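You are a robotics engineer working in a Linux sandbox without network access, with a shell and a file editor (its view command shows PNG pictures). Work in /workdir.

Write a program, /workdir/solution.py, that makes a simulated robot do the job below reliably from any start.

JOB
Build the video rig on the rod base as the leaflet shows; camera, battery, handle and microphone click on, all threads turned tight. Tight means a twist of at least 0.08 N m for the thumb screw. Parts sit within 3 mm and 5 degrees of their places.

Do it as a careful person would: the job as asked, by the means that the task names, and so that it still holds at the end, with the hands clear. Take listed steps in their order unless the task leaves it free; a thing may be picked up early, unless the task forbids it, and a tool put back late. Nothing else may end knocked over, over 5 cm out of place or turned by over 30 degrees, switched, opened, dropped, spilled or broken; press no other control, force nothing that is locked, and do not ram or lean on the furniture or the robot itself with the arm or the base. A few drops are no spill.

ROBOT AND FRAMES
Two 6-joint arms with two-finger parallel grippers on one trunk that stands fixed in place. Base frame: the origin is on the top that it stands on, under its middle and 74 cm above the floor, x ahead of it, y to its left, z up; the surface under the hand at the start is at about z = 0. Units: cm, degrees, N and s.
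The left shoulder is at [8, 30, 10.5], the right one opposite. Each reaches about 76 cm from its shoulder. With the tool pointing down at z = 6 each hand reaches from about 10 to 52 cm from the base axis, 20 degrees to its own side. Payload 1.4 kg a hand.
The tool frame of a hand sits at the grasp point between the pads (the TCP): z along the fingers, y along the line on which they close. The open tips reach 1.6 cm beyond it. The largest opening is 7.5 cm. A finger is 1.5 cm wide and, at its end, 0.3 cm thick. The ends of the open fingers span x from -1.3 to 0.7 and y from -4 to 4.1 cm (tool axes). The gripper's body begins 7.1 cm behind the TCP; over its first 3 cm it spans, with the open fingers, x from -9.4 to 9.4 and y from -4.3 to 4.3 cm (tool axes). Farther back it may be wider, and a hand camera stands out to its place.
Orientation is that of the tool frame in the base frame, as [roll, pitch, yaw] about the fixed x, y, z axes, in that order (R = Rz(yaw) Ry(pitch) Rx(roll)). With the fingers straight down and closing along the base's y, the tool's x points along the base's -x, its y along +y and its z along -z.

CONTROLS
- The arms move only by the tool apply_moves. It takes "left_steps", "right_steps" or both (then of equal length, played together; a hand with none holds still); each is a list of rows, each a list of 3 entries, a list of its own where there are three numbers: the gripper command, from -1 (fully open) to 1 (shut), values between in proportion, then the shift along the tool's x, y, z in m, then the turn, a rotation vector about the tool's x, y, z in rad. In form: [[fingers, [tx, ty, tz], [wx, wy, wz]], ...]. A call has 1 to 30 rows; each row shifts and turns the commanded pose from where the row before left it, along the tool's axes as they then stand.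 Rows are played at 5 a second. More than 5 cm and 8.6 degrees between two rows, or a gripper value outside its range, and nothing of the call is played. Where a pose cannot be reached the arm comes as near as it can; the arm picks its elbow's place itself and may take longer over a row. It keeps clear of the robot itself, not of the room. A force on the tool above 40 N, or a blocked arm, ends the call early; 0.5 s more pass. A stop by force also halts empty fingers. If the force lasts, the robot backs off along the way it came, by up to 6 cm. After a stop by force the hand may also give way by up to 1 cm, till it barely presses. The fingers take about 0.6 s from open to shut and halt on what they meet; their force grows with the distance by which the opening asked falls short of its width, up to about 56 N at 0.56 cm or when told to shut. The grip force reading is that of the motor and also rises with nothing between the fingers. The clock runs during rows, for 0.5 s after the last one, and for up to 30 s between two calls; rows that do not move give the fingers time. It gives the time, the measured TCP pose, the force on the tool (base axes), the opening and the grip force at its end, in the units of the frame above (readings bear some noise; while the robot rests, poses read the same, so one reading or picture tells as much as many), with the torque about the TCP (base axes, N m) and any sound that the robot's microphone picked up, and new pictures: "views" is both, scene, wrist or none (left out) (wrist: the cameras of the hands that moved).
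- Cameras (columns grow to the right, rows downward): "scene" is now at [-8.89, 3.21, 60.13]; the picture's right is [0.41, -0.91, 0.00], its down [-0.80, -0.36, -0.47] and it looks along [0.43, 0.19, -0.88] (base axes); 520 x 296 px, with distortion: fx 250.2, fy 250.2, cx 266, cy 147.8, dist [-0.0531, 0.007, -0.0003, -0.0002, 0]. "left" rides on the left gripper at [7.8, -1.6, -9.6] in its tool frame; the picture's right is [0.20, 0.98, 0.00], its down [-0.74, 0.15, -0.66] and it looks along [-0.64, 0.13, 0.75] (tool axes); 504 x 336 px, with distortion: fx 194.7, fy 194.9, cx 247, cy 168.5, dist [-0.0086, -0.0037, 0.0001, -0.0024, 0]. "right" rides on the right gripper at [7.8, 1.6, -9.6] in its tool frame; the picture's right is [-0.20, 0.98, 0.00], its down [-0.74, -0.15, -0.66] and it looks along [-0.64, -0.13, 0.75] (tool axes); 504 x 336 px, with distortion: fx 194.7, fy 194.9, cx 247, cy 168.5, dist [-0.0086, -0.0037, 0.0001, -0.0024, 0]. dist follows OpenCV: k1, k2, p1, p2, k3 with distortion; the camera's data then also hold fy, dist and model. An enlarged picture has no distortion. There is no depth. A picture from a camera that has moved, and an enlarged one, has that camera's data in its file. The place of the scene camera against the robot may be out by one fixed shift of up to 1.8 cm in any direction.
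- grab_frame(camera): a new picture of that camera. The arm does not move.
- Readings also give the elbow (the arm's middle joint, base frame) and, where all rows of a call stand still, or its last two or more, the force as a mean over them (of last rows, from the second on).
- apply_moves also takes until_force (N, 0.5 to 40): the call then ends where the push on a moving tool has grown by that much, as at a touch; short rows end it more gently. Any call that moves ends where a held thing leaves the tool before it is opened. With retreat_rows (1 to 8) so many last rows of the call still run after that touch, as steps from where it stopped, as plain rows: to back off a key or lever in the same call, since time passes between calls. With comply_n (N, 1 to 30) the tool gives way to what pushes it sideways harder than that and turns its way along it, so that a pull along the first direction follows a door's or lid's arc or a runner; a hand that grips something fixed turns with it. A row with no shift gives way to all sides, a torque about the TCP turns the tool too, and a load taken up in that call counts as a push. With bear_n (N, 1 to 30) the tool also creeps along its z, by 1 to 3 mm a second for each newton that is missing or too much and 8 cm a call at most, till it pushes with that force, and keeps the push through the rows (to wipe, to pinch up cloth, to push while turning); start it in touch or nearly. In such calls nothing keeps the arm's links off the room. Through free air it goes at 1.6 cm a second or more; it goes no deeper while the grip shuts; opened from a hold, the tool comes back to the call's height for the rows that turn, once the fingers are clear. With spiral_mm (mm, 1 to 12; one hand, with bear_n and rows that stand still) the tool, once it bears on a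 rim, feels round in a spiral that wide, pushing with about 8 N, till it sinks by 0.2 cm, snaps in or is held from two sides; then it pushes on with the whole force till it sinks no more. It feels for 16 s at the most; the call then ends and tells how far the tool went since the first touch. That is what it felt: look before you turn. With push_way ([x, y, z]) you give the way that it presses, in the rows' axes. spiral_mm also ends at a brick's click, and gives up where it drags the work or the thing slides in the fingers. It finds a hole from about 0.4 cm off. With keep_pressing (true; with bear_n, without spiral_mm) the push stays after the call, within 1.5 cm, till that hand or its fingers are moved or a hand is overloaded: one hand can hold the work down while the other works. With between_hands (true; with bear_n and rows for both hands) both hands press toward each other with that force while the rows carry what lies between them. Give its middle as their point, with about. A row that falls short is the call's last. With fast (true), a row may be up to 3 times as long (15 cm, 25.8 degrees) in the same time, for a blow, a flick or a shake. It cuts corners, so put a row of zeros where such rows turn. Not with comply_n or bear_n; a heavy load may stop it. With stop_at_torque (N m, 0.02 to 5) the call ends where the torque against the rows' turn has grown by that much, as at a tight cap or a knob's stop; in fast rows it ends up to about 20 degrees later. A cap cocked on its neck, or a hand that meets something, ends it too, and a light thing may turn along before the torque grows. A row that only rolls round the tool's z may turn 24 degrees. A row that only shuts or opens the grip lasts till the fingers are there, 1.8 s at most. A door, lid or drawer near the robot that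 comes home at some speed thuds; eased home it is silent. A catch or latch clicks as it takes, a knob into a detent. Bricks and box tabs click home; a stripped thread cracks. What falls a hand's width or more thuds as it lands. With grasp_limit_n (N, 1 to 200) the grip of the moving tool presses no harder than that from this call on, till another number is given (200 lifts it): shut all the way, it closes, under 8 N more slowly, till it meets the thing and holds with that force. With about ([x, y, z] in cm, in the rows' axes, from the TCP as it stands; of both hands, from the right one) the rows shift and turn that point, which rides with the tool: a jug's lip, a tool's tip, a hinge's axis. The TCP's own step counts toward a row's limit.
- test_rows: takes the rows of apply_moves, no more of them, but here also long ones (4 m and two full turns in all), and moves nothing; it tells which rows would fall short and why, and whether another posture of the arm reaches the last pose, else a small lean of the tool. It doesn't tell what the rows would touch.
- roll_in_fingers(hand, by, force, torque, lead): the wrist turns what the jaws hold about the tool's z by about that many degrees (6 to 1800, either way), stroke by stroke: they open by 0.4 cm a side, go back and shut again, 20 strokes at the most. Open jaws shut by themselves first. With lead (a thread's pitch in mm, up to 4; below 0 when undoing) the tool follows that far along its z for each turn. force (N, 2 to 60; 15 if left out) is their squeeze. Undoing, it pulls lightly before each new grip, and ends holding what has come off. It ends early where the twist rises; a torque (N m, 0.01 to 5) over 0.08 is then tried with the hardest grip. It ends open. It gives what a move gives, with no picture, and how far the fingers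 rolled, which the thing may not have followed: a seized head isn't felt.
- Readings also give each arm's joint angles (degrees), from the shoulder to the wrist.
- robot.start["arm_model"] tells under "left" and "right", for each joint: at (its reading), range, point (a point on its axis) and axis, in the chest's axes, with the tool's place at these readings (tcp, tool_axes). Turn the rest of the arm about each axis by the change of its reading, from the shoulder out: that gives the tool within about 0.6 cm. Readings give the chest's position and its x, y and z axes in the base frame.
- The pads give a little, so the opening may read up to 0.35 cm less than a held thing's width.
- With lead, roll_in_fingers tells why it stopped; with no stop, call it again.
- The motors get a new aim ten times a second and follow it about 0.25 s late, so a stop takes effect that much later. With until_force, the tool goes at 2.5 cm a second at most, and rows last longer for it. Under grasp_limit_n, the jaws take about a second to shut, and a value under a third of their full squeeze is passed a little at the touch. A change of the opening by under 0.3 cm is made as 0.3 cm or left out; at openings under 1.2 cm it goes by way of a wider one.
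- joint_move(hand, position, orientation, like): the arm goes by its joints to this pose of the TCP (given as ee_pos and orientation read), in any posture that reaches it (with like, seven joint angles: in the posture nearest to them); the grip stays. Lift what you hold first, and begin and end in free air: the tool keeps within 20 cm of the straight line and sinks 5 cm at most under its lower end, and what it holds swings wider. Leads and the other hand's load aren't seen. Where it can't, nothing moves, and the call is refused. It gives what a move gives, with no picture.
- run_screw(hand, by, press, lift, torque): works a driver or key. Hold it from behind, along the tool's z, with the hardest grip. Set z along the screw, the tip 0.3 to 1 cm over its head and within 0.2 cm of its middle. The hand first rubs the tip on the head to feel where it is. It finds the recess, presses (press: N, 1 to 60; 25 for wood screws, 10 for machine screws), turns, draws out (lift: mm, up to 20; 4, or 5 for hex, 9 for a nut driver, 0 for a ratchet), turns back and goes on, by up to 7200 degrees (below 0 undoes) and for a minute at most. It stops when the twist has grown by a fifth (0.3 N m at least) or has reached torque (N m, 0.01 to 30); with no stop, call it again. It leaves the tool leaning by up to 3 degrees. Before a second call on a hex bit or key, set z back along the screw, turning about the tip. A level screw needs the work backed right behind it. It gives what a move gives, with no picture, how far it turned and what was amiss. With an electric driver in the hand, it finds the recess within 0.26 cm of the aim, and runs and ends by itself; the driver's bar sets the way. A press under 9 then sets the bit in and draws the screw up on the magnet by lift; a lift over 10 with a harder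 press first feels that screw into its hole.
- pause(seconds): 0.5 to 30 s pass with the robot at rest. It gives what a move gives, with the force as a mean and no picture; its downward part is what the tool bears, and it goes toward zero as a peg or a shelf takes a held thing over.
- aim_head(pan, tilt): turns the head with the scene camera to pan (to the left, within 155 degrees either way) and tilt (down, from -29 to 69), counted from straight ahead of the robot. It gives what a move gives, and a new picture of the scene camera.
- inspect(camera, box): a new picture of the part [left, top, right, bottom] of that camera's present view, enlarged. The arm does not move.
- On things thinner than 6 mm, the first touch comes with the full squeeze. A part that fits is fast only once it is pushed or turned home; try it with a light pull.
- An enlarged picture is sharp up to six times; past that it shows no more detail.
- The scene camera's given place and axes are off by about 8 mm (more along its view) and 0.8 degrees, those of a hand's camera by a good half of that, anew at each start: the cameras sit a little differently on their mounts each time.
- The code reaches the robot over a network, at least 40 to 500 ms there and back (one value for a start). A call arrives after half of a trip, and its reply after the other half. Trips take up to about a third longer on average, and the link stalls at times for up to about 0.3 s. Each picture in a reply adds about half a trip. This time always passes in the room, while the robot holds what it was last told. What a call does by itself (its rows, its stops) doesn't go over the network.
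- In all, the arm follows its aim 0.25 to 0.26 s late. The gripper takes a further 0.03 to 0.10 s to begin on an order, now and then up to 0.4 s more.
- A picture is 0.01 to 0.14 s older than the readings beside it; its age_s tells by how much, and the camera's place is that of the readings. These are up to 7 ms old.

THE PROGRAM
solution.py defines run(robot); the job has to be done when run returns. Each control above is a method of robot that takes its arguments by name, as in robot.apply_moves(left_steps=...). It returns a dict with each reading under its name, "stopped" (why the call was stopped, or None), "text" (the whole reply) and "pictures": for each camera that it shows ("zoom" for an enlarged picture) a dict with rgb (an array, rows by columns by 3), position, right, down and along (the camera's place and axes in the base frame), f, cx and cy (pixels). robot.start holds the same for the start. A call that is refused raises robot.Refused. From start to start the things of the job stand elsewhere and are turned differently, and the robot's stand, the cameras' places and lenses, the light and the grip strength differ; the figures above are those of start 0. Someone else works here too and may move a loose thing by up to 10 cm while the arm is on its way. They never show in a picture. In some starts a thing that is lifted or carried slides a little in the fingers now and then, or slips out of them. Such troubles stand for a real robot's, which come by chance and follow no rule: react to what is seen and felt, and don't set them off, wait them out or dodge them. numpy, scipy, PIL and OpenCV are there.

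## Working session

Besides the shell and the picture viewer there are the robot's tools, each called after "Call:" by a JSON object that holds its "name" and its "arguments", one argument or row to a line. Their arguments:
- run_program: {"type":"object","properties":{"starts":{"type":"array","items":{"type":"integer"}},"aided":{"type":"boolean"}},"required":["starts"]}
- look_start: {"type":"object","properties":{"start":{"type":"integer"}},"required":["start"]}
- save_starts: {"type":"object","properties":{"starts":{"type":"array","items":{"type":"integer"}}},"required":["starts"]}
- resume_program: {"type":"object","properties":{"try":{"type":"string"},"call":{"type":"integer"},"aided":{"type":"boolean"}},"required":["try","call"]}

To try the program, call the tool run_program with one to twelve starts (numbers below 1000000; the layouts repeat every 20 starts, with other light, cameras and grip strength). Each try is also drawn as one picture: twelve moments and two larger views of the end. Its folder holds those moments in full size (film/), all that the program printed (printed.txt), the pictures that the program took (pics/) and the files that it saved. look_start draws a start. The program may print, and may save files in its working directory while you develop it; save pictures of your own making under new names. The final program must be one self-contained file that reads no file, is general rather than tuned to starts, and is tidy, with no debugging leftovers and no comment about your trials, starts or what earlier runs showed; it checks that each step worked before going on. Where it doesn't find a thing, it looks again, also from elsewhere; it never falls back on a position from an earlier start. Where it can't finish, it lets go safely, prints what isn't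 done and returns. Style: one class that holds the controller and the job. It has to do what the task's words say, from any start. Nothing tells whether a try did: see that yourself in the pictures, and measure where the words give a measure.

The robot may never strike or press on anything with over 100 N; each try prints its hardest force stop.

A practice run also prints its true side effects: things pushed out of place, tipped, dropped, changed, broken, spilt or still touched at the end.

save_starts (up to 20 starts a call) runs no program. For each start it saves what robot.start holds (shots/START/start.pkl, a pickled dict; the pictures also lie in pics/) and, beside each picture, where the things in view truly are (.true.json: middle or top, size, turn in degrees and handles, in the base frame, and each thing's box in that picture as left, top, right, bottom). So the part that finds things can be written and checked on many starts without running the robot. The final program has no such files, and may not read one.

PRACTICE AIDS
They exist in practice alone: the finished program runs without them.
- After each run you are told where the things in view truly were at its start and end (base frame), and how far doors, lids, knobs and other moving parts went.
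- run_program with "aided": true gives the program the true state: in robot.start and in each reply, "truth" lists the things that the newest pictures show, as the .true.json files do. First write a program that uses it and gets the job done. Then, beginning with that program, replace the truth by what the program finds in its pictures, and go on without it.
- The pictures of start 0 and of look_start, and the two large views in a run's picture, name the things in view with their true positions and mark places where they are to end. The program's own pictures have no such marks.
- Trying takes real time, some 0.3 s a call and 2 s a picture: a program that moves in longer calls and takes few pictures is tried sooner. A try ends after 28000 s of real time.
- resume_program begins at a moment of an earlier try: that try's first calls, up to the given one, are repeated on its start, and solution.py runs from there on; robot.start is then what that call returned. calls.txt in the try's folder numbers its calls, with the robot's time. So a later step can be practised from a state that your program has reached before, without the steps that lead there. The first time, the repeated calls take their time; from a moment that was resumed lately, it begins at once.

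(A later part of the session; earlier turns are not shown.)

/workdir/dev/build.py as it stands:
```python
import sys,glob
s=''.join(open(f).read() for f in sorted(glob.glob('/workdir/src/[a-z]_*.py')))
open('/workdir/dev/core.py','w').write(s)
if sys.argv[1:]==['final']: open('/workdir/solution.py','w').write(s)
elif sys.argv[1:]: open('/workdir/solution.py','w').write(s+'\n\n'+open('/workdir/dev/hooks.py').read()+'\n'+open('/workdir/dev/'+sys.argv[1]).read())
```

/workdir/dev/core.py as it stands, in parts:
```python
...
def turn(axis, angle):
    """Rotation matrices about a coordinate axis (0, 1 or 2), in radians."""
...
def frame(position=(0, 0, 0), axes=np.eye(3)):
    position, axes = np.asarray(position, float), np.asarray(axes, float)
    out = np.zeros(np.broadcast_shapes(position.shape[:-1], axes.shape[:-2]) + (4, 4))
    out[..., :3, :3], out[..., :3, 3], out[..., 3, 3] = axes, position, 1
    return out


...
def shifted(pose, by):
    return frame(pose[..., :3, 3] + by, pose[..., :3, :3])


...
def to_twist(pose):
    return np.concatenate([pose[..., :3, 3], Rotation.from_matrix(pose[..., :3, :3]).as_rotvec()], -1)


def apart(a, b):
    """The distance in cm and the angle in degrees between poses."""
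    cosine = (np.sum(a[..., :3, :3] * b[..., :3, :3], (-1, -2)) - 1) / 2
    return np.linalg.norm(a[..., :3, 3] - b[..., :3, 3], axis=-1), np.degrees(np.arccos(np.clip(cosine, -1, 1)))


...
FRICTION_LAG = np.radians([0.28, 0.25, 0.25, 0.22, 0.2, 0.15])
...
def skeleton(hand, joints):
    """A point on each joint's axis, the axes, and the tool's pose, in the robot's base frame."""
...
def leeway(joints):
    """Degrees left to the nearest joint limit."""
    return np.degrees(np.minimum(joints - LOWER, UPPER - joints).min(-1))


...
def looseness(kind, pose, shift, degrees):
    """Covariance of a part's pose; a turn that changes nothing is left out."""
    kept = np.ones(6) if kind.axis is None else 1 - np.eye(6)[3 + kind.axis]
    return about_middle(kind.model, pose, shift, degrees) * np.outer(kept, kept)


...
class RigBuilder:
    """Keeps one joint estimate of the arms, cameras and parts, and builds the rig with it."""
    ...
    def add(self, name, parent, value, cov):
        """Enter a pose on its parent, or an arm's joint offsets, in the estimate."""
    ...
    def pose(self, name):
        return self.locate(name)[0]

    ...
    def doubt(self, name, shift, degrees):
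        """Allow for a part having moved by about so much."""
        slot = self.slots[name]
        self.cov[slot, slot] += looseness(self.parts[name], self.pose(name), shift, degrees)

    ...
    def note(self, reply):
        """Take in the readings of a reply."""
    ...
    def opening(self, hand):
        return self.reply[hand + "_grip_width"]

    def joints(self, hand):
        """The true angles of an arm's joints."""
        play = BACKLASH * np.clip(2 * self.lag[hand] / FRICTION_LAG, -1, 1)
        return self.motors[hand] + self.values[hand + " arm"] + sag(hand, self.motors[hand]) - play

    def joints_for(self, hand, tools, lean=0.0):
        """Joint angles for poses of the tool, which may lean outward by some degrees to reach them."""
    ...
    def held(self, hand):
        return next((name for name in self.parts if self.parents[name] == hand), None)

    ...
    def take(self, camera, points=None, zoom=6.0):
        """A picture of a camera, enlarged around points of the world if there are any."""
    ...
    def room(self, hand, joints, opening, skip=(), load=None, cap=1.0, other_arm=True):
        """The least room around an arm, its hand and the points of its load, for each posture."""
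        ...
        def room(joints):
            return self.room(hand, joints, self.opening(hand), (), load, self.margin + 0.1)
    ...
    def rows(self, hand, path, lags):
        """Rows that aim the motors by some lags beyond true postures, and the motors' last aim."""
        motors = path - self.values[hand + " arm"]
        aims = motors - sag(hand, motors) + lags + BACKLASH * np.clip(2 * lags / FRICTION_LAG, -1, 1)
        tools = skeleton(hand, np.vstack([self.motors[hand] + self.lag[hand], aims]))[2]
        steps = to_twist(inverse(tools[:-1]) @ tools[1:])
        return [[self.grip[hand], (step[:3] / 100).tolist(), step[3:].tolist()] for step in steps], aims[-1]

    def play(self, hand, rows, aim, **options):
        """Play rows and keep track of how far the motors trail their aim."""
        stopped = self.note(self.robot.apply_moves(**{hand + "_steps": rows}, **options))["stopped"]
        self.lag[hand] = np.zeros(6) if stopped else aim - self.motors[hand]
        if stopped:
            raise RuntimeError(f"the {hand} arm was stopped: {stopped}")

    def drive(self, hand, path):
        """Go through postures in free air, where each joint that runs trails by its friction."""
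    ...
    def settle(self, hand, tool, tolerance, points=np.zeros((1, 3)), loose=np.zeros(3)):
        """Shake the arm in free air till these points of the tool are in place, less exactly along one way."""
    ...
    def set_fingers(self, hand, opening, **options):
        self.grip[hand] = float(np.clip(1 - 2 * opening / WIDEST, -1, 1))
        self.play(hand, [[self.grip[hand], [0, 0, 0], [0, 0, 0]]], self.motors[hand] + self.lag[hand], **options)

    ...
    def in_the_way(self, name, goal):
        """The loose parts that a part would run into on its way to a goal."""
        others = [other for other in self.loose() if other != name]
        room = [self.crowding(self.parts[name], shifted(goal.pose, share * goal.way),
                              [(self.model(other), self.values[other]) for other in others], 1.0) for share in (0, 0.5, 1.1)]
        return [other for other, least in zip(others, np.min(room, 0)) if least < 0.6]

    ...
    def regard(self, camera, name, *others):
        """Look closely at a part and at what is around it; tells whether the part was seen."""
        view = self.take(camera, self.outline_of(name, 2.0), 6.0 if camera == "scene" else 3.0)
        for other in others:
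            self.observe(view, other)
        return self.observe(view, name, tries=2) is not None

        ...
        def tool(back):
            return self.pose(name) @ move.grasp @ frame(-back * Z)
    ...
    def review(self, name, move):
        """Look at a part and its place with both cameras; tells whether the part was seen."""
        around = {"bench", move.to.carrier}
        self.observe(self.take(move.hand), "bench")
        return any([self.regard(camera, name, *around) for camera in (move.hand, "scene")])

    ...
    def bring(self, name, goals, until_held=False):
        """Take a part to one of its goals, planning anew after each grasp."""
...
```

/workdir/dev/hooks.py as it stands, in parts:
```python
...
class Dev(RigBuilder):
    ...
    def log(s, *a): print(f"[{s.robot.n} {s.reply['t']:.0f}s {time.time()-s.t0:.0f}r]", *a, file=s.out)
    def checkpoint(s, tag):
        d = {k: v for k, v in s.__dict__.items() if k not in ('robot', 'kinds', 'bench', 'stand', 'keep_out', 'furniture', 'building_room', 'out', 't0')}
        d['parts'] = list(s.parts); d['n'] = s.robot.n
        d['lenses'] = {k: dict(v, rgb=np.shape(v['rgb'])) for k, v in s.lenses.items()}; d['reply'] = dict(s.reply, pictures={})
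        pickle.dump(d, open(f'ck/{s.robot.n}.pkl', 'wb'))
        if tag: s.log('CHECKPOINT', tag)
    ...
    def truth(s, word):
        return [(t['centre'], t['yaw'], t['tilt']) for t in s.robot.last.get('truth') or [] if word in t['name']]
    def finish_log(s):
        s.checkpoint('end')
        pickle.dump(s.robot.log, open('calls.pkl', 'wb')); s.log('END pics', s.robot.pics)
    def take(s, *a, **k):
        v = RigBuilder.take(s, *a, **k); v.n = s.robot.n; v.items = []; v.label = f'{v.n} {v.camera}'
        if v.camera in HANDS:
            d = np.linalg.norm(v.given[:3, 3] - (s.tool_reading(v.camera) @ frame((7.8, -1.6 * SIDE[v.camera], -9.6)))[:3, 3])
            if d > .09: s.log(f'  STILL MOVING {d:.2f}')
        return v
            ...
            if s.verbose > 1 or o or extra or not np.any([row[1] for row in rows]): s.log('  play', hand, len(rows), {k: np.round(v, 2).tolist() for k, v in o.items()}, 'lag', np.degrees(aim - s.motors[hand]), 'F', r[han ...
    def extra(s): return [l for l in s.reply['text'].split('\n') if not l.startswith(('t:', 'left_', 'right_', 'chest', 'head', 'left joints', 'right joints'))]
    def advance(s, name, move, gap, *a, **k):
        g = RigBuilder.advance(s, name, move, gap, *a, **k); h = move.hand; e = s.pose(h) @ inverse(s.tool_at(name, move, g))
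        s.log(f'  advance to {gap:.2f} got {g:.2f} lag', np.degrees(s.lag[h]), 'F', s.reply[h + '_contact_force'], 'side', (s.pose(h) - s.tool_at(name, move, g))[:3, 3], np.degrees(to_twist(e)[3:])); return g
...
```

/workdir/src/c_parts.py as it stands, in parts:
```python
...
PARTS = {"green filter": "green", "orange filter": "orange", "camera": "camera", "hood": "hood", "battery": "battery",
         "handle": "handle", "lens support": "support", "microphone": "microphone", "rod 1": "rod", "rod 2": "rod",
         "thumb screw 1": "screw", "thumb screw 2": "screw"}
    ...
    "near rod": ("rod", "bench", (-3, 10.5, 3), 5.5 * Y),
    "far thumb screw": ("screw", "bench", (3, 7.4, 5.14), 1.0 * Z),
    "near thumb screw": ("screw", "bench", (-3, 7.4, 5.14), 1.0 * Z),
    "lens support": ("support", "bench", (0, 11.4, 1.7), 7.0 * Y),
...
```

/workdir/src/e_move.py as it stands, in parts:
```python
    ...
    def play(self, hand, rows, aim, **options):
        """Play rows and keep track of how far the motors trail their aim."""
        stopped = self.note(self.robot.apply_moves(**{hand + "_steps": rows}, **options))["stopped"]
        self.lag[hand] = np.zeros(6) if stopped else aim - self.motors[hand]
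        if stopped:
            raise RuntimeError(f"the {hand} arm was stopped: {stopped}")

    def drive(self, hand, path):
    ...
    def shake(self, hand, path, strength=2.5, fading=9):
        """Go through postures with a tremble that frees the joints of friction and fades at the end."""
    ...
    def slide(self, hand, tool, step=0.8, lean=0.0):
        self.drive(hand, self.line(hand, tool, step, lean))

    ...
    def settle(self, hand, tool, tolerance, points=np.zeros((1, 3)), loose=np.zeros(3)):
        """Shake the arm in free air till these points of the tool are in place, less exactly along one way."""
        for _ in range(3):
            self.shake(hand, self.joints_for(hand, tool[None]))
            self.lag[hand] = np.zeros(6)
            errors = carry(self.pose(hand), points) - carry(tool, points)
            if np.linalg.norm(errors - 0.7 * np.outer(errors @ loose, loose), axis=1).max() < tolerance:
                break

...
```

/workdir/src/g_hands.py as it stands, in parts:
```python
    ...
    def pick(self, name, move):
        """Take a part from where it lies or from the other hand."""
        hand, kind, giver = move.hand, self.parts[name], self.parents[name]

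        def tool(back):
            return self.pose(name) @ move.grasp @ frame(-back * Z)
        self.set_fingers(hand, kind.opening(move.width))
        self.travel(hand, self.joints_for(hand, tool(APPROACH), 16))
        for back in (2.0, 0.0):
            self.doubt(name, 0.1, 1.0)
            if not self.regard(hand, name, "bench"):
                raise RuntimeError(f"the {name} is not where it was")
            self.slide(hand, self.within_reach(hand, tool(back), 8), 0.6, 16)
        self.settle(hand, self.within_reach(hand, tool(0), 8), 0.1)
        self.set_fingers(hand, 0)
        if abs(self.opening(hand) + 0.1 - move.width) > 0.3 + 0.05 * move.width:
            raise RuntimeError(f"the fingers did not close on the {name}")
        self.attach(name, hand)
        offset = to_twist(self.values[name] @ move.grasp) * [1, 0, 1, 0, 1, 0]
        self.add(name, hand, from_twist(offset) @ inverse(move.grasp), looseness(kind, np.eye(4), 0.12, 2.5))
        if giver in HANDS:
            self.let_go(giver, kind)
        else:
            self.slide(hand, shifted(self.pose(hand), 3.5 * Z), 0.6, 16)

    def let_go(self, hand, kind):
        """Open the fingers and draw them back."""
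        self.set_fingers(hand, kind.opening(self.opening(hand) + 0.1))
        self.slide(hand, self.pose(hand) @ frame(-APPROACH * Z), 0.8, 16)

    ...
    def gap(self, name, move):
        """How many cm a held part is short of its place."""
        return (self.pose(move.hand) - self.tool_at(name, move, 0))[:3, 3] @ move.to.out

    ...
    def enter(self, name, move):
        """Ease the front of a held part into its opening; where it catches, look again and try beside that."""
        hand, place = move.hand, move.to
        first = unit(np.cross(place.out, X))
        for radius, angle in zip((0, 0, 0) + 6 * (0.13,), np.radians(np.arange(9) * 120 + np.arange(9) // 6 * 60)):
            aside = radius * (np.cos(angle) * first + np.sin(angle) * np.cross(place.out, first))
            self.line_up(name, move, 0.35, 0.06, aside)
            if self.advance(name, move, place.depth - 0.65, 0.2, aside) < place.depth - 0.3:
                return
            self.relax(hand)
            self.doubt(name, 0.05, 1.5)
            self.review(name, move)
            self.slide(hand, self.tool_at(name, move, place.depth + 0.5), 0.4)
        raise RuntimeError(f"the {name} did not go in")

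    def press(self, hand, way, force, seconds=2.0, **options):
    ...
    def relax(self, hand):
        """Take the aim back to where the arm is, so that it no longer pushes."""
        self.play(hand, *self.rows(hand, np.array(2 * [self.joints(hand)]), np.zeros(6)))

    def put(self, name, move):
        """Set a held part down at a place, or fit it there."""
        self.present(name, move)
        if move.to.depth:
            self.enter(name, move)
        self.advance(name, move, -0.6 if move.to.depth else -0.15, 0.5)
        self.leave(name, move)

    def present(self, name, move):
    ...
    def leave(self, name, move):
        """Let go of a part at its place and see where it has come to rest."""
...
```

```bash
cd /workdir; cat runs/032_start4/log.txt | cut -c1-900 | grep -v "bench share"
```

```text
[191 443s 3r] ["left joints allow a turn about the tool's z of: [20.0, -220.0]"]
[192 513s 63r] ['fingers rolled: 190.0', 'strokes: 3'] None ['stopped', 'text', 't', 'chest position', 'chest axes', 'head pan, tilt', 'fingers rolled', 'strokes', 'truth', 'pictures'] 0.5482848846368903 [-0.02 -0.24 -0.55  0.01  0.01 -0.  ] 7.45 [0.1, 0.5, -0.2] [0.0, 0.03, 0.01]
[193 513s 64r] [([41.5, -3.2, 1.8], -156.0, 90), ([33.0, 9.4, 5.6], -108.0, 0)]
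[194 586s 123r] ['fingers rolled: 221.0', 'strokes: 3'] None ['stopped', 'text', 't', 'chest position', 'chest axes', 'head pan, tilt', 'fingers rolled', 'strokes', 'truth', 'pictures'] 0.39807120023052867 [ 0.05 -0.18 -0.4   0.01  0.01 -0.  ] 7.49 [0.4, 0.4, -1.1] [-0.01, 0.01, 0.01]
[195 586s 124r] [([41.5, -3.2, 1.8], -156.0, 90), ([33.0, 9.4, 5.6], 34.0, 0)]
[196 669s 193r] ['fingers rolled: 208.0', 'strokes: 5'] None ['stopped', 'text', 't', 'chest position', 'chest axes', 'head pan, tilt', 'fingers rolled', 'strokes', 'truth', 'pictures'] -0.14049668381672104 [-0.04 -0.05  0.14  0.02  0.01 -0.03] 7.49 [0.4, -0.5, 0.5] [-0.02, -0.01, 0.03]
[197 669s 194r] [([41.5, -3.2, 1.8], -156.0, 90), ([33.0, 9.4, 5.5], -171.0, 0)]
[197 669s 194r] CHECKPOINT end
[197 669s 194r] END pics 3
```

```bash
cd /workdir
cat > dev/x3.py <<'E'
def run(robot):
    j=Dev(robot,'/workdir/runs/032_start4/ck/197.pkl');m,name=j.move,j.name;h=m.hand;kind=j.parts[name]
    try:
        j.set_fingers(h,3.0)
        j.add(name,'bench',frame((3,7.4,5.5)),looseness(kind,np.eye(4),(.03,.03,.2),.5))
        j.review(name,m);j.log(to_twist(j.pose(name)))
        ang=np.radians(np.arange(-360,361,7.5))
        def tools(z): return frame((3,7.4,z+1.85),turn(2,-ang)@turn(1,np.pi))
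        for k in range(14):
            z=j.pose(name)[2,3]
            q=j.joints_for(h,tools(z))[:48];ok=(leeway(q)>3)&(j.room(h,q,3.0,[name])>.5)
            q=q[ok];q=q[np.argsort(q[:,5])]
            if k==0: j.log(len(q),np.degrees(q[:,5]))
            now=np.abs(q[:,5]-j.joints(h)[5]).argmin()
            j.drive(h,np.vstack([q[now::-1],q[:1]]));j.settle(h,j.values['stand']@skeleton(h,q[0])[2]@j.values[h],1.0)
            j.regard(h,name,'bench')
            j.set_fingers(h,0,grasp_limit_n=12)
            try:
                for piece in np.array_split(q[1:],2):
                    j.play(h,*j.rows(h,piece,np.sign(np.gradient(piece,axis=0))*FRICTION_LAG),stop_at_torque=.1);st=None
            except RuntimeError as e: st=e
            r=j.reply;j.log('STROKE',k,st,'roll',np.degrees(j.joints(h)[5]-q[0,5]),'T',r[h+'_wrist_torque'],'F',r[h+'_contact_force'],r[h+'_grip_force'],j.pose(h)[:3,3])
            j.set_fingers(h,3.0);j.doubt(name,(.01,.01,.1),.1);j.regard(h,name,'bench')
            j.log('Z',to_twist(j.pose(name))[:3],j.truth('screw'))
            if st and j.pose(name)[2,3]<5.3: break
    finally: j.finish_log()
E
python3 dev/build.py x3.py
```

```text
(no output)
```

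Call:
{"name": "resume_program", "arguments": {
  "try": "032_start4",
  "call": 197,
  "aided": true
}}

```text
start 4: the program ran to its end; ended at 826 s after 66 calls; force stops 0; side effects: none; picture: runs/033_start4/film.png
truly, at the start (base frame, cm): rig rod middle [30.8, 23.0, 1.5], turned -28.0 degrees; rig rod middle [45.2, 46.9, 1.5], turned -52.0 degrees; lens support middle [32.6, 50.3, 2.8], turned -83.0 degrees; matte box hood middle [29.8, 38.0, 6.1], turned 159.0 degrees; orange filter slide middle [43.0, 22.8, 5.8], turned -90.0 degrees; green filter slide middle [43.0, 17.2, 5.8], turned -90.0 degrees; thumb screw middle [41.5, -3.2, 1.8], turned -156.0 degrees; thumb screw middle [45.6, 27.6, 1.8], turned -127.0 degrees; box camera middle [22.2, -22.0, 3.6], turned 15.0 degrees; block battery middle [46.1, -29.0, 2.8], turned 169.0 degrees; top handle middle [46.7, -13.8, 2.1], turned 172.0 degrees; rig microphone middle [48.2, 4.2, 2.0], turned -97.0 degrees; white lead middle [42.0, -38.0, 0.3]; green lead middle [42.0, -41.5, 0.3]; yellow lead middle [42.0, -45.0, 0.3]; white plug middle [25.0, -38.0, 0.6], turned -90.0 degrees
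truly, at the end (base frame, cm): rig rod middle [33.0, 12.6, 3.0], turned -90.0 degrees; rig rod middle [26.9, 12.7, 3.0], turned -89.0 degrees; matte box hood middle [29.8, 38.0, 6.1], turned 159.0 degrees; orange filter slide middle [43.0, 22.8, 5.8], turned -90.0 degrees; green filter slide middle [43.0, 17.2, 5.8], turned -90.0 degrees; thumb screw middle [41.5, -3.2, 1.8], turned -156.0 degrees; thumb screw middle [33.0, 9.4, 5.2], turned 86.0 degrees; box camera middle [22.1, -22.0, 3.6], turned 15.0 degrees; block battery middle [46.1, -29.0, 2.8], turned 170.0 degrees; top handle middle [46.7, -13.8, 2.1], turned 172.0 degrees; rig microphone middle [48.2, 4.2, 2.0], turned -98.0 degrees; video rig work board middle [35.5, 8.5, 1.5], turned -90.0 degrees; rod base middle [30.0, 2.0, 2.8], turned -90.0 degrees; video rig leaflet middle [63.5, 14.7, 13.3], turned -90.0 degrees
```

```bash
cd /workdir; cat runs/033_start4/log.txt | cut -c1-330 | grep -v "bench share"
```

```text
[198 673s 5r]   play left 1 {} lag [-0.06  0.04 -0.1   0.01  0.   -0.16] F [0.2, -0.9, 0.3] w 3.0 []
[200 673s 7r]   see left:thumb screw 1 share 0.99 n 67 surprise 1.0 moved 0.06cm 0.1deg off 0.2px colour 0.91
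[201 673s 7r]   see scene:thumb screw 1 FAILED n 0
[201 673s 7r] [ 3.01  7.42  5.55 -0.   -0.    0.  ]
[201 673s 7r] 31 [-104.54  -96.85  -89.3   -81.86  -74.55  -67.35  -60.25  -53.23  -46.3   -39.44  -32.64  -25.88  -19.17  -12.49   -5.82    0.83    7.49   14.16   20.85   27.57   34.33
   41.14   48.01   54.96   61.99   69.11   76.33   83.66   91.11   98.69  106.4 ]
[203 683s 12r]   settle in 1 [-0.01  0.05  0.04] 0.06
[204 683s 13r]   see left:thumb screw 1 share 1.01 n 67 surprise 0.8 moved 0.03cm 0.2deg off 0.2px colour 0.93
[205 685s 15r]   play left 1 {'grasp_limit_n': 12} lag [ 0.   -0.    0.11 -0.11 -0.    0.  ] F [-0.5, 0.5, 0.2] w 1.79 []
[206 689s 20r]   play left 15 {'stop_at_torque': 0.1} lag [-0.33  0.3  -0.08  0.11  0.11  0.52] F [0.8, 1.3, 0.3] w 1.79 []
[207 693s 26r]   play left 15 {'stop_at_torque': 0.1} lag [ 0.34 -0.12  0.25 -0.16  0.01  0.72] F [2.0, -0.8, 2.1] w 1.79 []
[207 693s 26r] STROKE 0 None roll 210.37359598963695 T [-0.1, 0.04, 0.04] F [2.0, -0.8, 2.1] 14.3 [3.06 7.43 7.49]
[208 694s 27r]   play left 1 {} lag [ 0.25 -0.15  0.29 -0.23 -0.07  0.22] F [-0.7, -0.8, 0.2] w 3.0 []
[209 694s 28r]   see left:thumb screw 1 share 0.97 n 67 surprise 1.0 moved 0.03cm 0.1deg off 0.3px colour 0.93
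[209 694s 28r] Z [3.02 7.41 5.52] [([41.5, -3.2, 1.8], -156.0, 90), ([33.0, 9.4, 5.5], -35.0, 0)]
[212 704s 33r]   settle in 1 [-0.02  0.05  0.03] 0.06
[213 704s 34r]   see left:thumb screw 1 share 1.01 n 67 surprise 0.6 moved 0.03cm 0.0deg off 0.3px colour 0.94
[214 706s 35r]   play left 1 {'grasp_limit_n': 12} lag [-0.06  0.01  0.   -0.01 -0.    0.04] F [-0.9, 0.0, 0.4] w 1.79 []
[215 711s 41r]   play left 15 {'stop_at_torque': 0.1} lag [-0.29  0.03  0.07 -0.04  0.21  0.3 ] F [0.5, 0.3, 0.1] w 1.79 []
[216 714s 47r]   play left 15 {'stop_at_torque': 0.1} lag [ 0.44 -0.23  0.29 -0.19 -0.12  0.75] F [1.4, -2.8, 0.3] w 1.79 []
[216 714s 47r] STROKE 1 None roll 210.4081405175657 T [0.0, 0.12, 0.0] F [1.4, -2.8, 0.3] 14.1 [3.01 7.38 7.42]
[217 715s 48r]   play left 1 {} lag [ 0.34 -0.2   0.17 -0.09 -0.02  0.31] F [0.5, -0.2, 0.5] w 3.0 []
[218 715s 48r]   see left:thumb screw 1 share 0.96 n 67 surprise 0.7 moved 0.04cm 0.0deg off 0.3px colour 0.94
[218 715s 48r] Z [3.02 7.41 5.47] [([41.5, -3.2, 1.8], -156.0, 90), ([33.0, 9.4, 5.4], 101.0, 0)]
[221 726s 53r]   settle in 1 [-0.05  0.06  0.02] 0.08
[222 726s 54r]   see left:thumb screw 1 share 1.01 n 67 surprise 0.3 moved 0.02cm 0.0deg off 0.3px colour 0.94
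[223 728s 56r]   play left 1 {'grasp_limit_n': 12} lag [-0.1  -0.    0.04  0.06  0.01  0.05] F [2.2, -1.2, 0.5] w 1.79 []
[224 733s 63r]   play left 15 {'stop_at_torque': 0.1} lag [-0.29  0.01  0.14  0.01  0.19  0.55] F [1.4, -0.4, 1.7] w 1.79 []
[225 736s 68r]   play left 15 {'stop_at_torque': 0.1} lag [ 0.15 -0.23  0.29 -0.19 -0.44  0.37] F [3.1, -2.6, -0.3] w 1.79 []
[225 736s 68r] STROKE 2 None roll 210.64715203450785 T [0.0, 0.04, 0.06] F [3.1, -2.6, -0.3] 14.0 [3.04 7.4  7.35]
[226 738s 69r]   play left 1 {} lag [ 0.15 -0.19  0.19 -0.19 -0.08  0.28] F [0.7, 0.0, 0.1] w 3.0 []
[227 738s 69r]   see left:thumb screw 1 share 0.96 n 67 surprise 0.8 moved 0.04cm 0.1deg off 0.3px colour 0.94
[227 738s 69r] Z [3.02 7.41 5.42] [([41.5, -3.2, 1.8], -156.0, 90), ([33.0, 9.4, 5.4], -124.0, 0)]
[230 748s 74r]   settle in 1 [-0.01 -0.02  0.05] 0.05
[231 748s 75r]   see left:thumb screw 1 share 0.99 n 67 surprise 0.6 moved 0.03cm 0.1deg off 0.3px colour 0.94
[232 750s 76r]   play left 1 {'grasp_limit_n': 12} lag [-0.1  -0.03  0.03 -0.13 -0.07 -0.1 ] F [-0.9, -0.3, -0.4] w 1.79 []
[233 755s 85r]   play left 15 {'stop_at_torque': 0.1} lag [-0.32  0.17 -0.15  0.03  0.29  0.37] F [-3.1, 2.8, 0.0] w 1.79 []
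[234 759s 90r]   play left 15 {'stop_at_torque': 0.1} lag [ 0.1  -0.36  0.46 -0.33 -0.43  0.37] F [-0.6, -2.3, 1.4] w 1.79 []
[234 759s 90r] STROKE 3 None roll 210.71976754913018 T [-0.06, -0.06, 0.01] F [-0.6, -2.3, 1.4] 14.9 [3.08 7.46 7.3 ]
[235 760s 91r]   play left 1 {} lag [ 0.02 -0.34  0.46 -0.33 -0.34  0.39] F [1.9, -1.1, -0.5] w 3.0 []
[236 760s 92r]   see left:thumb screw 1 share 0.97 n 67 surprise 1.3 moved 0.04cm 0.0deg off 0.4px colour 0.94
[236 760s 92r] Z [3.02 7.41 5.37] [([41.5, -3.2, 1.8], -156.0, 90), ([33.0, 9.4, 5.3], 13.0, 0)]
[239 771s 97r]   settle in 1 [0.03 0.02 0.09] 0.09
[240 771s 98r]   see left:thumb screw 1 share 1.00 n 67 surprise 0.7 moved 0.03cm 0.0deg off 0.3px colour 0.93
[241 773s 99r]   play left 1 {'grasp_limit_n': 12} lag [ 0.08 -0.01  0.03 -0.11 -0.01 -0.02] F [0.0, 0.2, -0.1] w 1.79 []
[242 778s 108r]   play left 15 {'stop_at_torque': 0.1} lag [-0.36  0.09  0.04 -0.12  0.08  0.38] F [-1.5, 2.1, 0.2] w 1.79 []
[243 781s 115r]   play left 15 {'stop_at_torque': 0.1} lag [ 0.18 -0.61  0.78 -0.6  -0.42  0.45] F [-2.4, 1.1, 0.8] w 1.79 []
[243 781s 115r] STROKE 4 None roll 210.81141365119143 T [-0.08, -0.04, 0.02] F [-2.4, 1.1, 0.8] 13.9 [3.1  7.42 7.25]
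[244 782s 116r]   play left 1 {} lag [ 0.18 -0.42  0.42 -0.36 -0.27  0.44] F [0.2, -0.2, 1.0] w 3.0 []
[245 782s 117r]   see left:thumb screw 1 share 0.98 n 67 surprise 1.1 moved 0.04cm 0.0deg off 0.3px colour 0.94
[245 782s 117r] Z [3.02 7.41 5.33] [([41.5, -3.2, 1.8], -156.0, 90), ([33.0, 9.4, 5.3], 150.0, 0)]
[248 793s 122r]   settle in 1 [-0.05  0.06  0.08] 0.11
[249 793s 122r]   see left:thumb screw 1 share 0.99 n 67 surprise 1.2 moved 0.03cm 0.1deg off 0.4px colour 0.94
[250 795s 124r]   play left 1 {'grasp_limit_n': 12} lag [ 0.01  0.01  0.14 -0.04  0.06  0.06] F [0.0, -0.9, 0.6] w 1.79 []
[251 799s 131r]   play left 15 {'stop_at_torque': 0.1} lag [-0.29  0.01  0.29 -0.31  0.27  0.48] F [-0.4, 2.2, -0.1] w 1.79 []
[252 804s 138r]   play left 15 {'stop_at_torque': 0.1} lag [ 0.29  0.05  0.15 -0.04 -0.19  0.64] F [1.8, -1.2, 0.5] w 1.79 []
[252 804s 138r] STROKE 5 None roll 210.4588556696871 T [-0.01, 0.08, 0.05] F [1.8, -1.2, 0.5] 14.1 [3.04 7.41 7.32]
[253 805s 139r]   play left 1 {} lag [ 0.27 -0.02  0.16 -0.15 -0.27  0.22] F [-0.2, -0.4, 0.3] w 3.0 []
[254 805s 140r]   see left:thumb screw 1 share 0.97 n 67 surprise 1.0 moved 0.04cm 0.0deg off 0.3px colour 0.95
[254 805s 140r] Z [3.02 7.41 5.28] [([41.5, -3.2, 1.8], -156.0, 90), ([33.0, 9.4, 5.2], -73.0, 0)]
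[257 815s 145r]   settle in 1 [-0.09  0.02 -0.03] 0.10
[258 815s 145r]   see left:thumb screw 1 share 0.98 n 67 surprise 0.4 moved 0.03cm 0.0deg off 0.3px colour 0.94
[259 817s 147r]   play left 1 {'grasp_limit_n': 12} lag [ 0.03  0.09 -0.02  0.22  0.09  0.03] F [1.0, -0.7, 0.7] w 1.79 []
[260 821s 154r]   play left 15 {'stop_at_torque': 0.1} lag [-0.38  0.24 -0.4   0.21  0.02  0.25] F [-3.1, 2.1, 0.6] w 1.79 []
[261 825s 160r]   play left 15 {'stop_at_torque': 0.1} lag [ 0.5  -2.84  3.44 -0.52 -0.28 18.15] F [-1.3, 0.8, -0.4] w 1.79 ['stopped in row 14 (left hand): the torque grew by the amount asked; the commanded pose is now the measured one']
[261 825s 160r] STROKE 6 the left arm was stopped: stopped in row 14 (left hand): the torque grew by the amount asked; the commanded pose is now the measured one roll 192.9221907288664 T [0.06, 0.04, -0.08] F [-1.3, 0.8, -0.4] 14.6 [3.08 7.5  7.08]
[262 826s 162r]   play left 1 {} lag [-0.01 -0.01  0.02  0.04  0.   -0.11] F [-0.2, 0.8, -0.4] w 3.0 []
[263 826s 162r]   see left:thumb screw 1 share 0.97 n 67 surprise 0.8 moved 0.05cm 0.0deg off 0.3px colour 0.93
[263 826s 162r] Z [3.02 7.41 5.22] [([41.5, -3.2, 1.8], -156.0, 90), ([33.0, 9.4, 5.2], 86.0, 0)]
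[263 826s 162r] CHECKPOINT end
[263 826s 162r] END pics 17
```

```bash
cd /workdir; cat > dev/x3.py <<'E'
def run(robot):
    j=Dev(robot,'/workdir/runs/033_start4/ck/263.pkl');m,name=j.move,j.name;h=m.hand;kind=j.parts[name]
    try:
        ang=np.radians(np.arange(-360,361,7.5))
        def tools(z): return frame((3,7.4,z+1.85),turn(2,-ang)@turn(1,np.pi))
        q=j.joints_for(h,tools(5.2))[:48];q=q[(leeway(q)>3)];q=q[np.argsort(q[:,5])]
        now=np.abs(q[:,5]-j.joints(h)[5]).argmin()
        j.drive(h,q[now:9:-1]);j.settle(h,j.values['stand']@skeleton(h,q[10])[2]@j.values[h],.08)
        r=j.note(j.robot.roll_in_fingers(hand=h,by=120,force=15,torque=0.13,lead=0.8));j.lag[h]=np.zeros(6)
        j.log(j.extra(),r['stopped'],r[h+'_grip_width']);j.regard(h,name,'bench');j.log(j.truth('screw'));j.checkpoint('tight')
        j.set_fingers(h,3.0)
        for grip,tq in ((12,.15),(12,.3),(25,.3),(56,.3),(56,.5),(56,.8)):
            j.settle(h,j.values['stand']@skeleton(h,q[10])[2]@j.values[h],1)
            j.set_fingers(h,0,grasp_limit_n=grip)
            piece=np.linspace(q[10],q[13],13)[1:]
            try: j.play(h,*j.rows(h,piece,np.sign(np.gradient(piece,axis=0))*FRICTION_LAG),stop_at_torque=tq);st=None
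            except RuntimeError as e: st='stop'
            r=j.reply;j.log('TEST',grip,tq,st,'roll',np.degrees(j.joints(h)[5]-q[10,5]),'T',r[h+'_wrist_torque'])
            j.set_fingers(h,3.0);j.take(h);j.log(j.truth('screw'))
    finally: j.finish_log()
E
python3 dev/build.py x3.py
```

```text
(no output)
```

Call:
{"name": "resume_program", "arguments": {
  "try": "033_start4",
  "call": 263,
  "aided": true
}}

```text
start 4: the program crashed; ended at 855 s after 7 calls; force stops 0; side effects: none; picture: runs/034_start4/film.png
truly, at the start (base frame, cm): rig rod middle [30.8, 23.0, 1.5], turned -28.0 degrees; rig rod middle [45.2, 46.9, 1.5], turned -52.0 degrees; lens support middle [32.6, 50.3, 2.8], turned -83.0 degrees; matte box hood middle [29.8, 38.0, 6.1], turned 159.0 degrees; orange filter slide middle [43.0, 22.8, 5.8], turned -90.0 degrees; green filter slide middle [43.0, 17.2, 5.8], turned -90.0 degrees; thumb screw middle [41.5, -3.2, 1.8], turned -156.0 degrees; thumb screw middle [45.6, 27.6, 1.8], turned -127.0 degrees; box camera middle [22.2, -22.0, 3.6], turned 15.0 degrees; block battery middle [46.1, -29.0, 2.8], turned 169.0 degrees; top handle middle [46.7, -13.8, 2.1], turned 172.0 degrees; rig microphone middle [48.2, 4.2, 2.0], turned -97.0 degrees; white lead middle [42.0, -38.0, 0.3]; green lead middle [42.0, -41.5, 0.3]; yellow lead middle [42.0, -45.0, 0.3]; white plug middle [25.0, -38.0, 0.6], turned -90.0 degrees
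truly, at the end (base frame, cm): rig rod middle [33.0, 12.6, 3.0], turned -90.0 degrees; rig rod middle [26.9, 12.7, 3.0], turned -89.0 degrees; lens support middle [32.6, 50.3, 2.8], turned -83.0 degrees; matte box hood middle [29.8, 38.0, 6.1], turned 159.0 degrees; orange filter slide middle [43.0, 22.8, 5.8], turned -90.0 degrees; green filter slide middle [43.0, 17.2, 5.8], turned -90.0 degrees; thumb screw middle [41.5, -3.2, 1.8], turned -156.0 degrees; thumb screw middle [33.0, 9.4, 5.2], turned 85.0 degrees; box camera middle [22.1, -22.0, 3.6], turned 15.0 degrees; block battery middle [46.1, -29.0, 2.8], turned 170.0 degrees; top handle middle [46.7, -13.8, 2.1], turned 172.0 degrees; rig microphone middle [48.2, 4.2, 2.0], turned -98.0 degrees; video rig work board middle [35.5, 8.5, 1.5], turned -90.0 degrees; rod base middle [30.0, 2.0, 2.8], turned -90.0 degrees; video rig leaflet middle [63.5, 14.7, 13.3], turned -90.0 degrees
Traceback (most recent call last):
  File "solution.py", line 1853, in run
    j.settle(h,j.values['stand']@skeleton(h,q[10])[2]@j.values[h],1)
    ~~~~~~~~^^^^^^^^^^^^^^^^^^^^^^^^^^^^^^^^^^^^^^^^^^^^^^^^^^^^^^^^
  File "solution.py", line 1829, in settle
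    n = s.robot.n; RigBuilder.settle(s, hand, tool, tolerance, points, *a); e = carry(s.pose(hand), points) - carry(tool, points)
                   ~~~~~~~~~~~~~~~~~^^^^^^^^^^^^^^^^^^^^^^^^^^^^^^^^^^^^^^
  File "solution.py", line 1333, in settle
    self.shake(hand, self.joints_for(hand, tool[None]))
    ~~~~~~~~~~^^^^^^^^^^^^^^^^^^^^^^^^^^^^^^^^^^^^^^^^^
  File "solution.py", line 1292, in shake
    self.play(hand, *self.rows(hand, path[piece], lags[piece]))
    ~~~~~~~~~^^^^^^^^^^^^^^^^^^^^^^^^^^^^^^^^^^^^^^^^^^^^^^^^^^
  File "solution.py", line 1820, in play
    try: RigBuilder.play(s, hand, rows, aim, **o)
         ~~~~~~~~~~~~~~~^^^^^^^^^^^^^^^^^^^^^^^^^
  File "solution.py", line 1266, in play
    stopped = self.note(self.robot.apply_moves(**{hand + "_steps": rows}, **options))["stopped"]
                        ~~~~~~~~~~~~~~~~~~~~~~^^^^^^^^^^^^^^^^^^^^^^^^^^^^^^^^^^^^^^
  File "solution.py", line 1750, in call
    r = getattr(s.r, name)(**k); s.n += 1; s.pics += len(r.get('pictures') or {})
Refused: row 1 steps farther than a row can; nothing moved
```

```bash
cd /workdir; cat runs/034_start4/log.txt | cut -c1-330 | grep -v "bench share" | grep -v "{} lag"
```

```text
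[266 838s 9r]   settle in 2 [0.   0.02 0.  ] 0.02
[267 853s 26r] ['fingers rolled: 42.0', 'strokes: 2', 'stopped: the twist at the wrist rose to the torque asked for'] the twist at the wrist rose to the torque asked for 2.89
[268 853s 27r]   see left:thumb screw 1 share 0.97 n 67 surprise 0.9 moved 0.03cm 0.1deg off 0.3px colour 0.95
[268 853s 27r] [([41.5, -3.2, 1.8], -156.0, 90), ([33.0, 9.4, 5.2], 85.0, 0)]
[268 853s 27r] CHECKPOINT tight
[269 854s 27r] CHECKPOINT end
[269 854s 27r] END pics 1
```

```bash
cd /workdir; python3 - <<'E'
p='src/e_move.py';s=open(p).read()
s=s.replace('''        for _ in range(3):
            self.shake(hand, self.joints_for(hand, tool[None]))
''','''        if max(np.divide(apart(self.pose(hand), tool), (1.5, 3))) > 1:
            self.slide(hand, tool)
        for _ in range(3):
            self.shake(hand, self.joints_for(hand, tool[None]))
''')
open(p,'w').write(s)
s=open('dev/x3.py').read()
a=s.index("        now=");b=s.index("        for grip")
s=s[:a]+s[b:]
s=s.replace('033_start4/ck/263','034_start4/ck/269')
open('dev/x3.py','w').write(s)
E
python3 dev/build.py x3.py
```

```text
(no output)
```

Call:
{"name": "resume_program", "arguments": {
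  "try": "034_start4",
  "call": 269,
  "aided": true
}}

```text
start 4: the program ran to its end; ended at 925 s after 35 calls; force stops 0; side effects: none; picture: runs/035_start4/film.png
truly, at the start (base frame, cm): rig rod middle [30.8, 23.0, 1.5], turned -28.0 degrees; rig rod middle [45.2, 46.9, 1.5], turned -52.0 degrees; lens support middle [32.6, 50.3, 2.8], turned -83.0 degrees; matte box hood middle [29.8, 38.0, 6.1], turned 159.0 degrees; orange filter slide middle [43.0, 22.8, 5.8], turned -90.0 degrees; green filter slide middle [43.0, 17.2, 5.8], turned -90.0 degrees; thumb screw middle [41.5, -3.2, 1.8], turned -156.0 degrees; thumb screw middle [45.6, 27.6, 1.8], turned -127.0 degrees; box camera middle [22.2, -22.0, 3.6], turned 15.0 degrees; block battery middle [46.1, -29.0, 2.8], turned 169.0 degrees; top handle middle [46.7, -13.8, 2.1], turned 172.0 degrees; rig microphone middle [48.2, 4.2, 2.0], turned -97.0 degrees; white lead middle [42.0, -38.0, 0.3]; green lead middle [42.0, -41.5, 0.3]; yellow lead middle [42.0, -45.0, 0.3]; white plug middle [25.0, -38.0, 0.6], turned -90.0 degrees
truly, at the end (base frame, cm): rig rod middle [33.0, 12.6, 3.0], turned -90.0 degrees; rig rod middle [26.9, 12.7, 3.0], turned -89.0 degrees; lens support middle [32.6, 50.3, 2.8], turned -83.0 degrees; matte box hood middle [29.8, 38.0, 6.1], turned 159.0 degrees; orange filter slide middle [43.0, 22.8, 5.8], turned -90.0 degrees; green filter slide middle [43.0, 17.2, 5.8], turned -90.0 degrees; thumb screw middle [41.5, -3.2, 1.8], turned -156.0 degrees; thumb screw middle [33.0, 9.4, 5.2], turned 81.0 degrees; box camera middle [22.1, -22.0, 3.6], turned 15.0 degrees; block battery middle [46.1, -29.0, 2.8], turned 170.0 degrees; top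 handle middle [46.7, -13.8, 2.1], turned 172.0 degrees; rig microphone middle [48.2, 4.2, 2.0], turned -98.0 degrees; video rig work board middle [35.5, 8.5, 1.5], turned -90.0 degrees; rod base middle [30.0, 2.0, 2.8], turned -90.0 degrees; video rig leaflet middle [63.5, 14.7, 13.3], turned -90.0 degrees
```

```bash
cd /workdir; cat runs/035_start4/log.txt | cut -c1-330 | grep -v "bench share" | grep -v "{} lag"
```

```text
[271 864s 7r]   settle in 2 [-0.14 -0.16  0.15] 0.26
[272 866s 8r]   play left 1 {'grasp_limit_n': 12} lag [-0.03  0.05 -0.14 -0.09  0.28 -0.13] F [2.5, -0.9, 0.2] w 1.79 []
[273 871s 16r]   play left 12 {'stop_at_torque': 0.15} lag [-0.37  0.15  0.03 -0.19  0.25  1.12] F [-0.8, 1.2, -0.4] w 1.79 []
[273 871s 16r] TEST 12 0.15 None roll 19.179779059938635 T [0.03, -0.02, 0.1]
[275 872s 18r] [([41.5, -3.2, 1.8], -156.0, 90), ([33.0, 9.4, 5.2], 85.0, 0)]
[277 878s 21r]   settle in 2 [-0.1  -0.01  0.06] 0.12
[278 879s 22r]   play left 1 {'grasp_limit_n': 12} lag [-0.07 -0.06  0.08 -0.04  0.09 -0.02] F [-0.9, 1.2, -0.5] w 1.79 []
[279 883s 29r]   play left 12 {'stop_at_torque': 0.3} lag [-0.35  0.29 -0.17  0.12  0.29  1.14] F [2.7, -1.9, 1.7] w 1.79 []
[279 883s 29r] TEST 12 0.3 None roll 19.161688529246696 T [0.06, 0.0, 0.18]
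[281 884s 30r] [([41.5, -3.2, 1.8], -156.0, 90), ([33.0, 9.4, 5.2], 85.0, 0)]
[283 890s 33r]   settle in 2 [ 0.02 -0.05  0.07] 0.09
[284 891s 35r]   play left 1 {'grasp_limit_n': 25} lag [-0.01 -0.06  0.08 -0.16  0.27  0.04] F [1.5, -1.0, -1.2] w 1.76 []
[285 895s 43r]   play left 12 {'stop_at_torque': 0.3} lag [-0.38  0.1   0.03 -0.08  0.26  1.21] F [-3.5, 4.5, 0.4] w 1.76 []
[285 895s 43r] TEST 25 0.3 None roll 19.085092667696564 T [-0.09, -0.04, 0.14]
[287 896s 45r] [([41.5, -3.2, 1.8], -156.0, 90), ([33.0, 9.4, 5.2], 81.0, 0)]
[289 902s 48r]   settle in 2 [-0.11 -0.07  0.06] 0.14
[290 903s 49r]   play left 1 {'grasp_limit_n': 56} lag [-0.03  0.01 -0.01 -0.1   0.13 -0.08] F [0.3, 0.5, 0.0] w 1.76 []
[291 904s 52r]   play left 12 {'stop_at_torque': 0.3} lag [-2.47  1.27 -1.75  0.2   0.26 18.82] F [0.2, -1.8, -0.1] w 1.76 ['stopped in row 3 (left hand): the torque grew by the amount asked; the commanded pose is now the measured one']
[291 904s 52r] TEST 56 0.3 stop roll 1.4806518626078924 T [-0.07, -0.03, 0.05]
[293 905s 54r] [([41.5, -3.2, 1.8], -156.0, 90), ([33.0, 9.4, 5.2], 81.0, 0)]
[294 908s 55r]   settle in 1 [-0.15 -0.01 -0.07] 0.16
[295 909s 57r]   play left 1 {'grasp_limit_n': 56} lag [-0.02  0.04 -0.05  0.05  0.13 -0.01] F [0.2, -0.7, 0.7] w 1.76 []
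[296 913s 64r]   play left 12 {'stop_at_torque': 0.5} lag [-0.48  0.17 -0.32  0.4   0.23  1.71] F [-0.6, -0.2, -0.2] w 1.76 []
[296 913s 64r] TEST 56 0.5 None roll 18.591564149847567 T [0.02, 0.02, 0.23]
[298 914s 66r] [([41.5, -3.2, 1.8], -156.0, 90), ([33.0, 9.4, 5.2], 81.0, 0)]
[300 920s 69r]   settle in 2 [-0.1  -0.07  0.06] 0.14
[301 921s 70r]   play left 1 {'grasp_limit_n': 56} lag [ 0.    0.02 -0.04 -0.09  0.13  0.  ] F [0.3, 0.3, -0.4] w 1.76 []
[302 924s 77r]   play left 12 {'stop_at_torque': 0.8} lag [-0.47  0.39 -0.35  0.26  0.34  2.03] F [-0.7, 1.9, -0.3] w 1.76 []
[302 924s 77r] TEST 56 0.8 None roll 18.273061729569633 T [-0.04, -0.02, 0.23]
[304 925s 78r] [([41.5, -3.2, 1.8], -156.0, 90), ([33.0, 9.4, 5.2], 81.0, 0)]
[304 925s 78r] CHECKPOINT end
[304 925s 78r] END pics 6
```

```bash
cd /workdir
python3 - <<'E'
p='src/c_parts.py';s=open(p).read()
s=s.replace("(3, 7.4, 5.14), 1.0 * Z","(3, 7.4, 5.2), 0.9 * Z").replace("(-3, 7.4, 5.14), 1.0 * Z","(-3, 7.4, 5.2), 0.9 * Z")
open(p,'w').write(s)
p='src/e_move.py';s=open(p).read()
s=s.replace('''        """Play rows and keep track of how far the motors trail their aim."""
        stopped = self.note(self.robot.apply_moves(**{hand + "_steps": rows}, **options))["stopped"]
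        self.lag[hand] = np.zeros(6) if stopped else aim - self.motors[hand]
        if stopped:
            raise RuntimeError(f"the {hand} arm was stopped: {stopped}")
''','''        """Play rows and keep track of how far the motors trail their aim; tells whether a twist ended them."""
        stopped = self.note(self.robot.apply_moves(**{hand + "_steps": rows}, **options))["stopped"]
        self.lag[hand] = np.zeros(6) if stopped else aim - self.motors[hand]
        if stopped and "torque grew" not in stopped:
            raise RuntimeError(f"the {hand} arm was stopped: {stopped}")
        return bool(stopped)
''')
open(p,'w').write(s)
p='src/g_hands.py';s=open(p).read()
s=s.replace("aside) < place.depth - 0.3:","aside) < place.depth - min(0.3, place.depth / 4):")
s=s.replace('''        self.advance(name, move, -0.6 if move.to.depth else -0.15, 0.5)
        self.leave(name, move)
''','''        self.finish(name, move)
        self.leave(name, move)

    def finish(self, name, move):
        """Take a part that has entered its place the rest of the way."""
        kind = PARTS[name] if move.to.step else None
        if kind == "screw":
            self.screw_in(name, move)
        elif kind in ("support", "hood"):
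            aim = 0
            for _ in range(5):
                left = self.advance(name, move, aim, 0.4)
                if abs(left) < 0.06:
                    break
                aim -= left
        else:
            self.advance(name, move, -0.8 if move.to.depth else -0.15, 0.5)

    def screw_in(self, name, move):
        """Run a thumb screw down stroke by stroke, then have its twist measured."""
        hand, kind = move.hand, self.parts[name]
        turns = frame(axes=turn(2, np.radians(np.arange(0, 360, 7.5))) @ turn(1, np.pi))
        for stroke in range(40):
            middle = move.to.pose[:3, 3] * [1, 1, 0] + (self.pose(name)[2, 3] + 1.85) * Z
            postures = self.joints_for(hand, shifted(turns, middle))
            order = np.argsort(postures[:, 5])
            free = (leeway(postures[order]) > 3) & (self.room(hand, postures[order], 3.0, [name]) > 0.3)
            now = np.abs(postures[order, 5] - self.joints(hand)[5]).argmin()
            free[now] = True
            order = order[free & (np.cumsum(~free) == np.cumsum(~free)[now])][:30]
            self.drive(hand, postures[order][postures[order, 5] <= self.joints(hand)[5] + 0.07][::-1])
            self.set_fingers(hand, 0, grasp_limit_n=12)
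            path = self.joints_for(hand, shifted(turns[order], middle - np.outer(np.linspace(0.1, 0.25, len(order)), Z)))
            resisted = self.play(hand, *self.rows(hand, path, np.sign(np.gradient(path, axis=0)) * FRICTION_LAG), stop_at_torque=0.1)
            if stroke == 0:
                self.add(name, "bench", frame(middle - 1.85 * Z), looseness(kind, np.eye(4), 0.05, 2))
            self.set_fingers(hand, 3.0)
            self.doubt(name, (0.02, 0.02, 0.1), 0.5)
            if not self.regard(hand, name, "bench"):
                raise RuntimeError(f"the {name} is not in its hole")
            if resisted and self.pose(name)[2, 3] < move.to.pose[2, 3] + 0.15 and self.tighten(hand, postures[order]):
                return
        raise RuntimeError(f"the {name} did not come tight")

    def tighten(self, hand, postures):
        """Tells whether the twist rose well above what counts as tight."""
        now = np.abs(postures[:, 5] - self.joints(hand)[5]).argmin()
        self.drive(hand, postures[np.linspace(now, len(postures) // 3, abs(now - len(postures) // 3) + 1).astype(int)])
        self.settle(hand, self.values["stand"] @ skeleton(hand, postures[len(postures) // 3])[2] @ self.values[hand], 0.1)
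        reply = self.note(self.robot.roll_in_fingers(hand=hand, by=120, force=15, torque=0.14, lead=0.8))
        self.lag[hand] = np.zeros(6)
        self.set_fingers(hand, 3.0, grasp_limit_n=200)
        return "rose to the torque" in (reply["stopped"] or "")
''')
s=s.replace('''        self.relax(hand)
        pose = shifted(place.offset @ move.turn, self.gap(name, move) * place.out)
        play = (0.04 + 0.2 * np.abs(place.out), 0.7) if place.depth > 2 else (0.15, 2.5)
        self.add(name, place.carrier, pose, looseness(kind, pose, *play))
        self.let_go(hand, kind)
''','''        if self.held(hand):
            self.relax(hand)
            pose = shifted(place.offset @ move.turn, self.gap(name, move) * place.out)
            play = (0.04 + 0.2 * np.abs(place.out), 0.7) if place.depth > 2 else (0.15, 2.5)
            self.add(name, place.carrier, pose, looseness(kind, pose, *play))
            self.set_fingers(hand, kind.opening(move.width))
        self.withdraw(hand)
''')
s=s.replace('''            self.let_go(giver, kind)
''','''            self.set_fingers(giver, kind.opening(self.opening(giver) + 0.1))
            self.withdraw(giver)
''')
s=s.replace('''    def let_go(self, hand, kind):
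        """Open the fingers and draw them back."""
        self.set_fingers(hand, kind.opening(self.opening(hand) + 0.1))
''','''    def withdraw(self, hand):
''')
open(p,'w').write(s)
p='dev/hooks.py';s=open(p).read()
s=s.replace("        try: RigBuilder.play(s, hand, rows, aim, **o)","        try: return RigBuilder.play(s, hand, rows, aim, **o)")
s=s.replace("if d > .09:","if d > .2:")
s=s.replace("    def extra(s)","""    def leave(s, name, move):
        try: RigBuilder.leave(s, name, move)
        finally: s.log('LEFT', name, to_twist(s.pose(name)), 'off', np.array(apart(s.pose(name), s.pose(move.to.carrier) @ move.to.offset @ move.turn)), s.truth(name.rstrip(' 12').split()[-1]))
    def extra(s)""")
open(p,'w').write(s)
E
cat > dev/x3.py <<'E'
def run(robot):
    j=Dev(robot,'/workdir/runs/034_start4/ck/269.pkl');m,name=j.move,j.name;h=m.hand
    try:
        j.set_fingers(h,3.0,grasp_limit_n=200);j.withdraw(h);j.placed['far thumb screw']=name
        j.add('rod 1','bench',frame((-3,10.7,3)),looseness(j.parts['rod 1'],np.eye(4),.05,.5))
        for step,name in (('near thumb screw','thumb screw 2'),('lens support','lens support')):
            goal=j.goal(step);j.log('in way',j.in_the_way(name,goal))
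            j.bring(name,[goal]);j.placed[step]=name;j.checkpoint(step)
    finally: j.finish_log()
E
python3 dev/build.py x3.py
```

```text
(no output)
```

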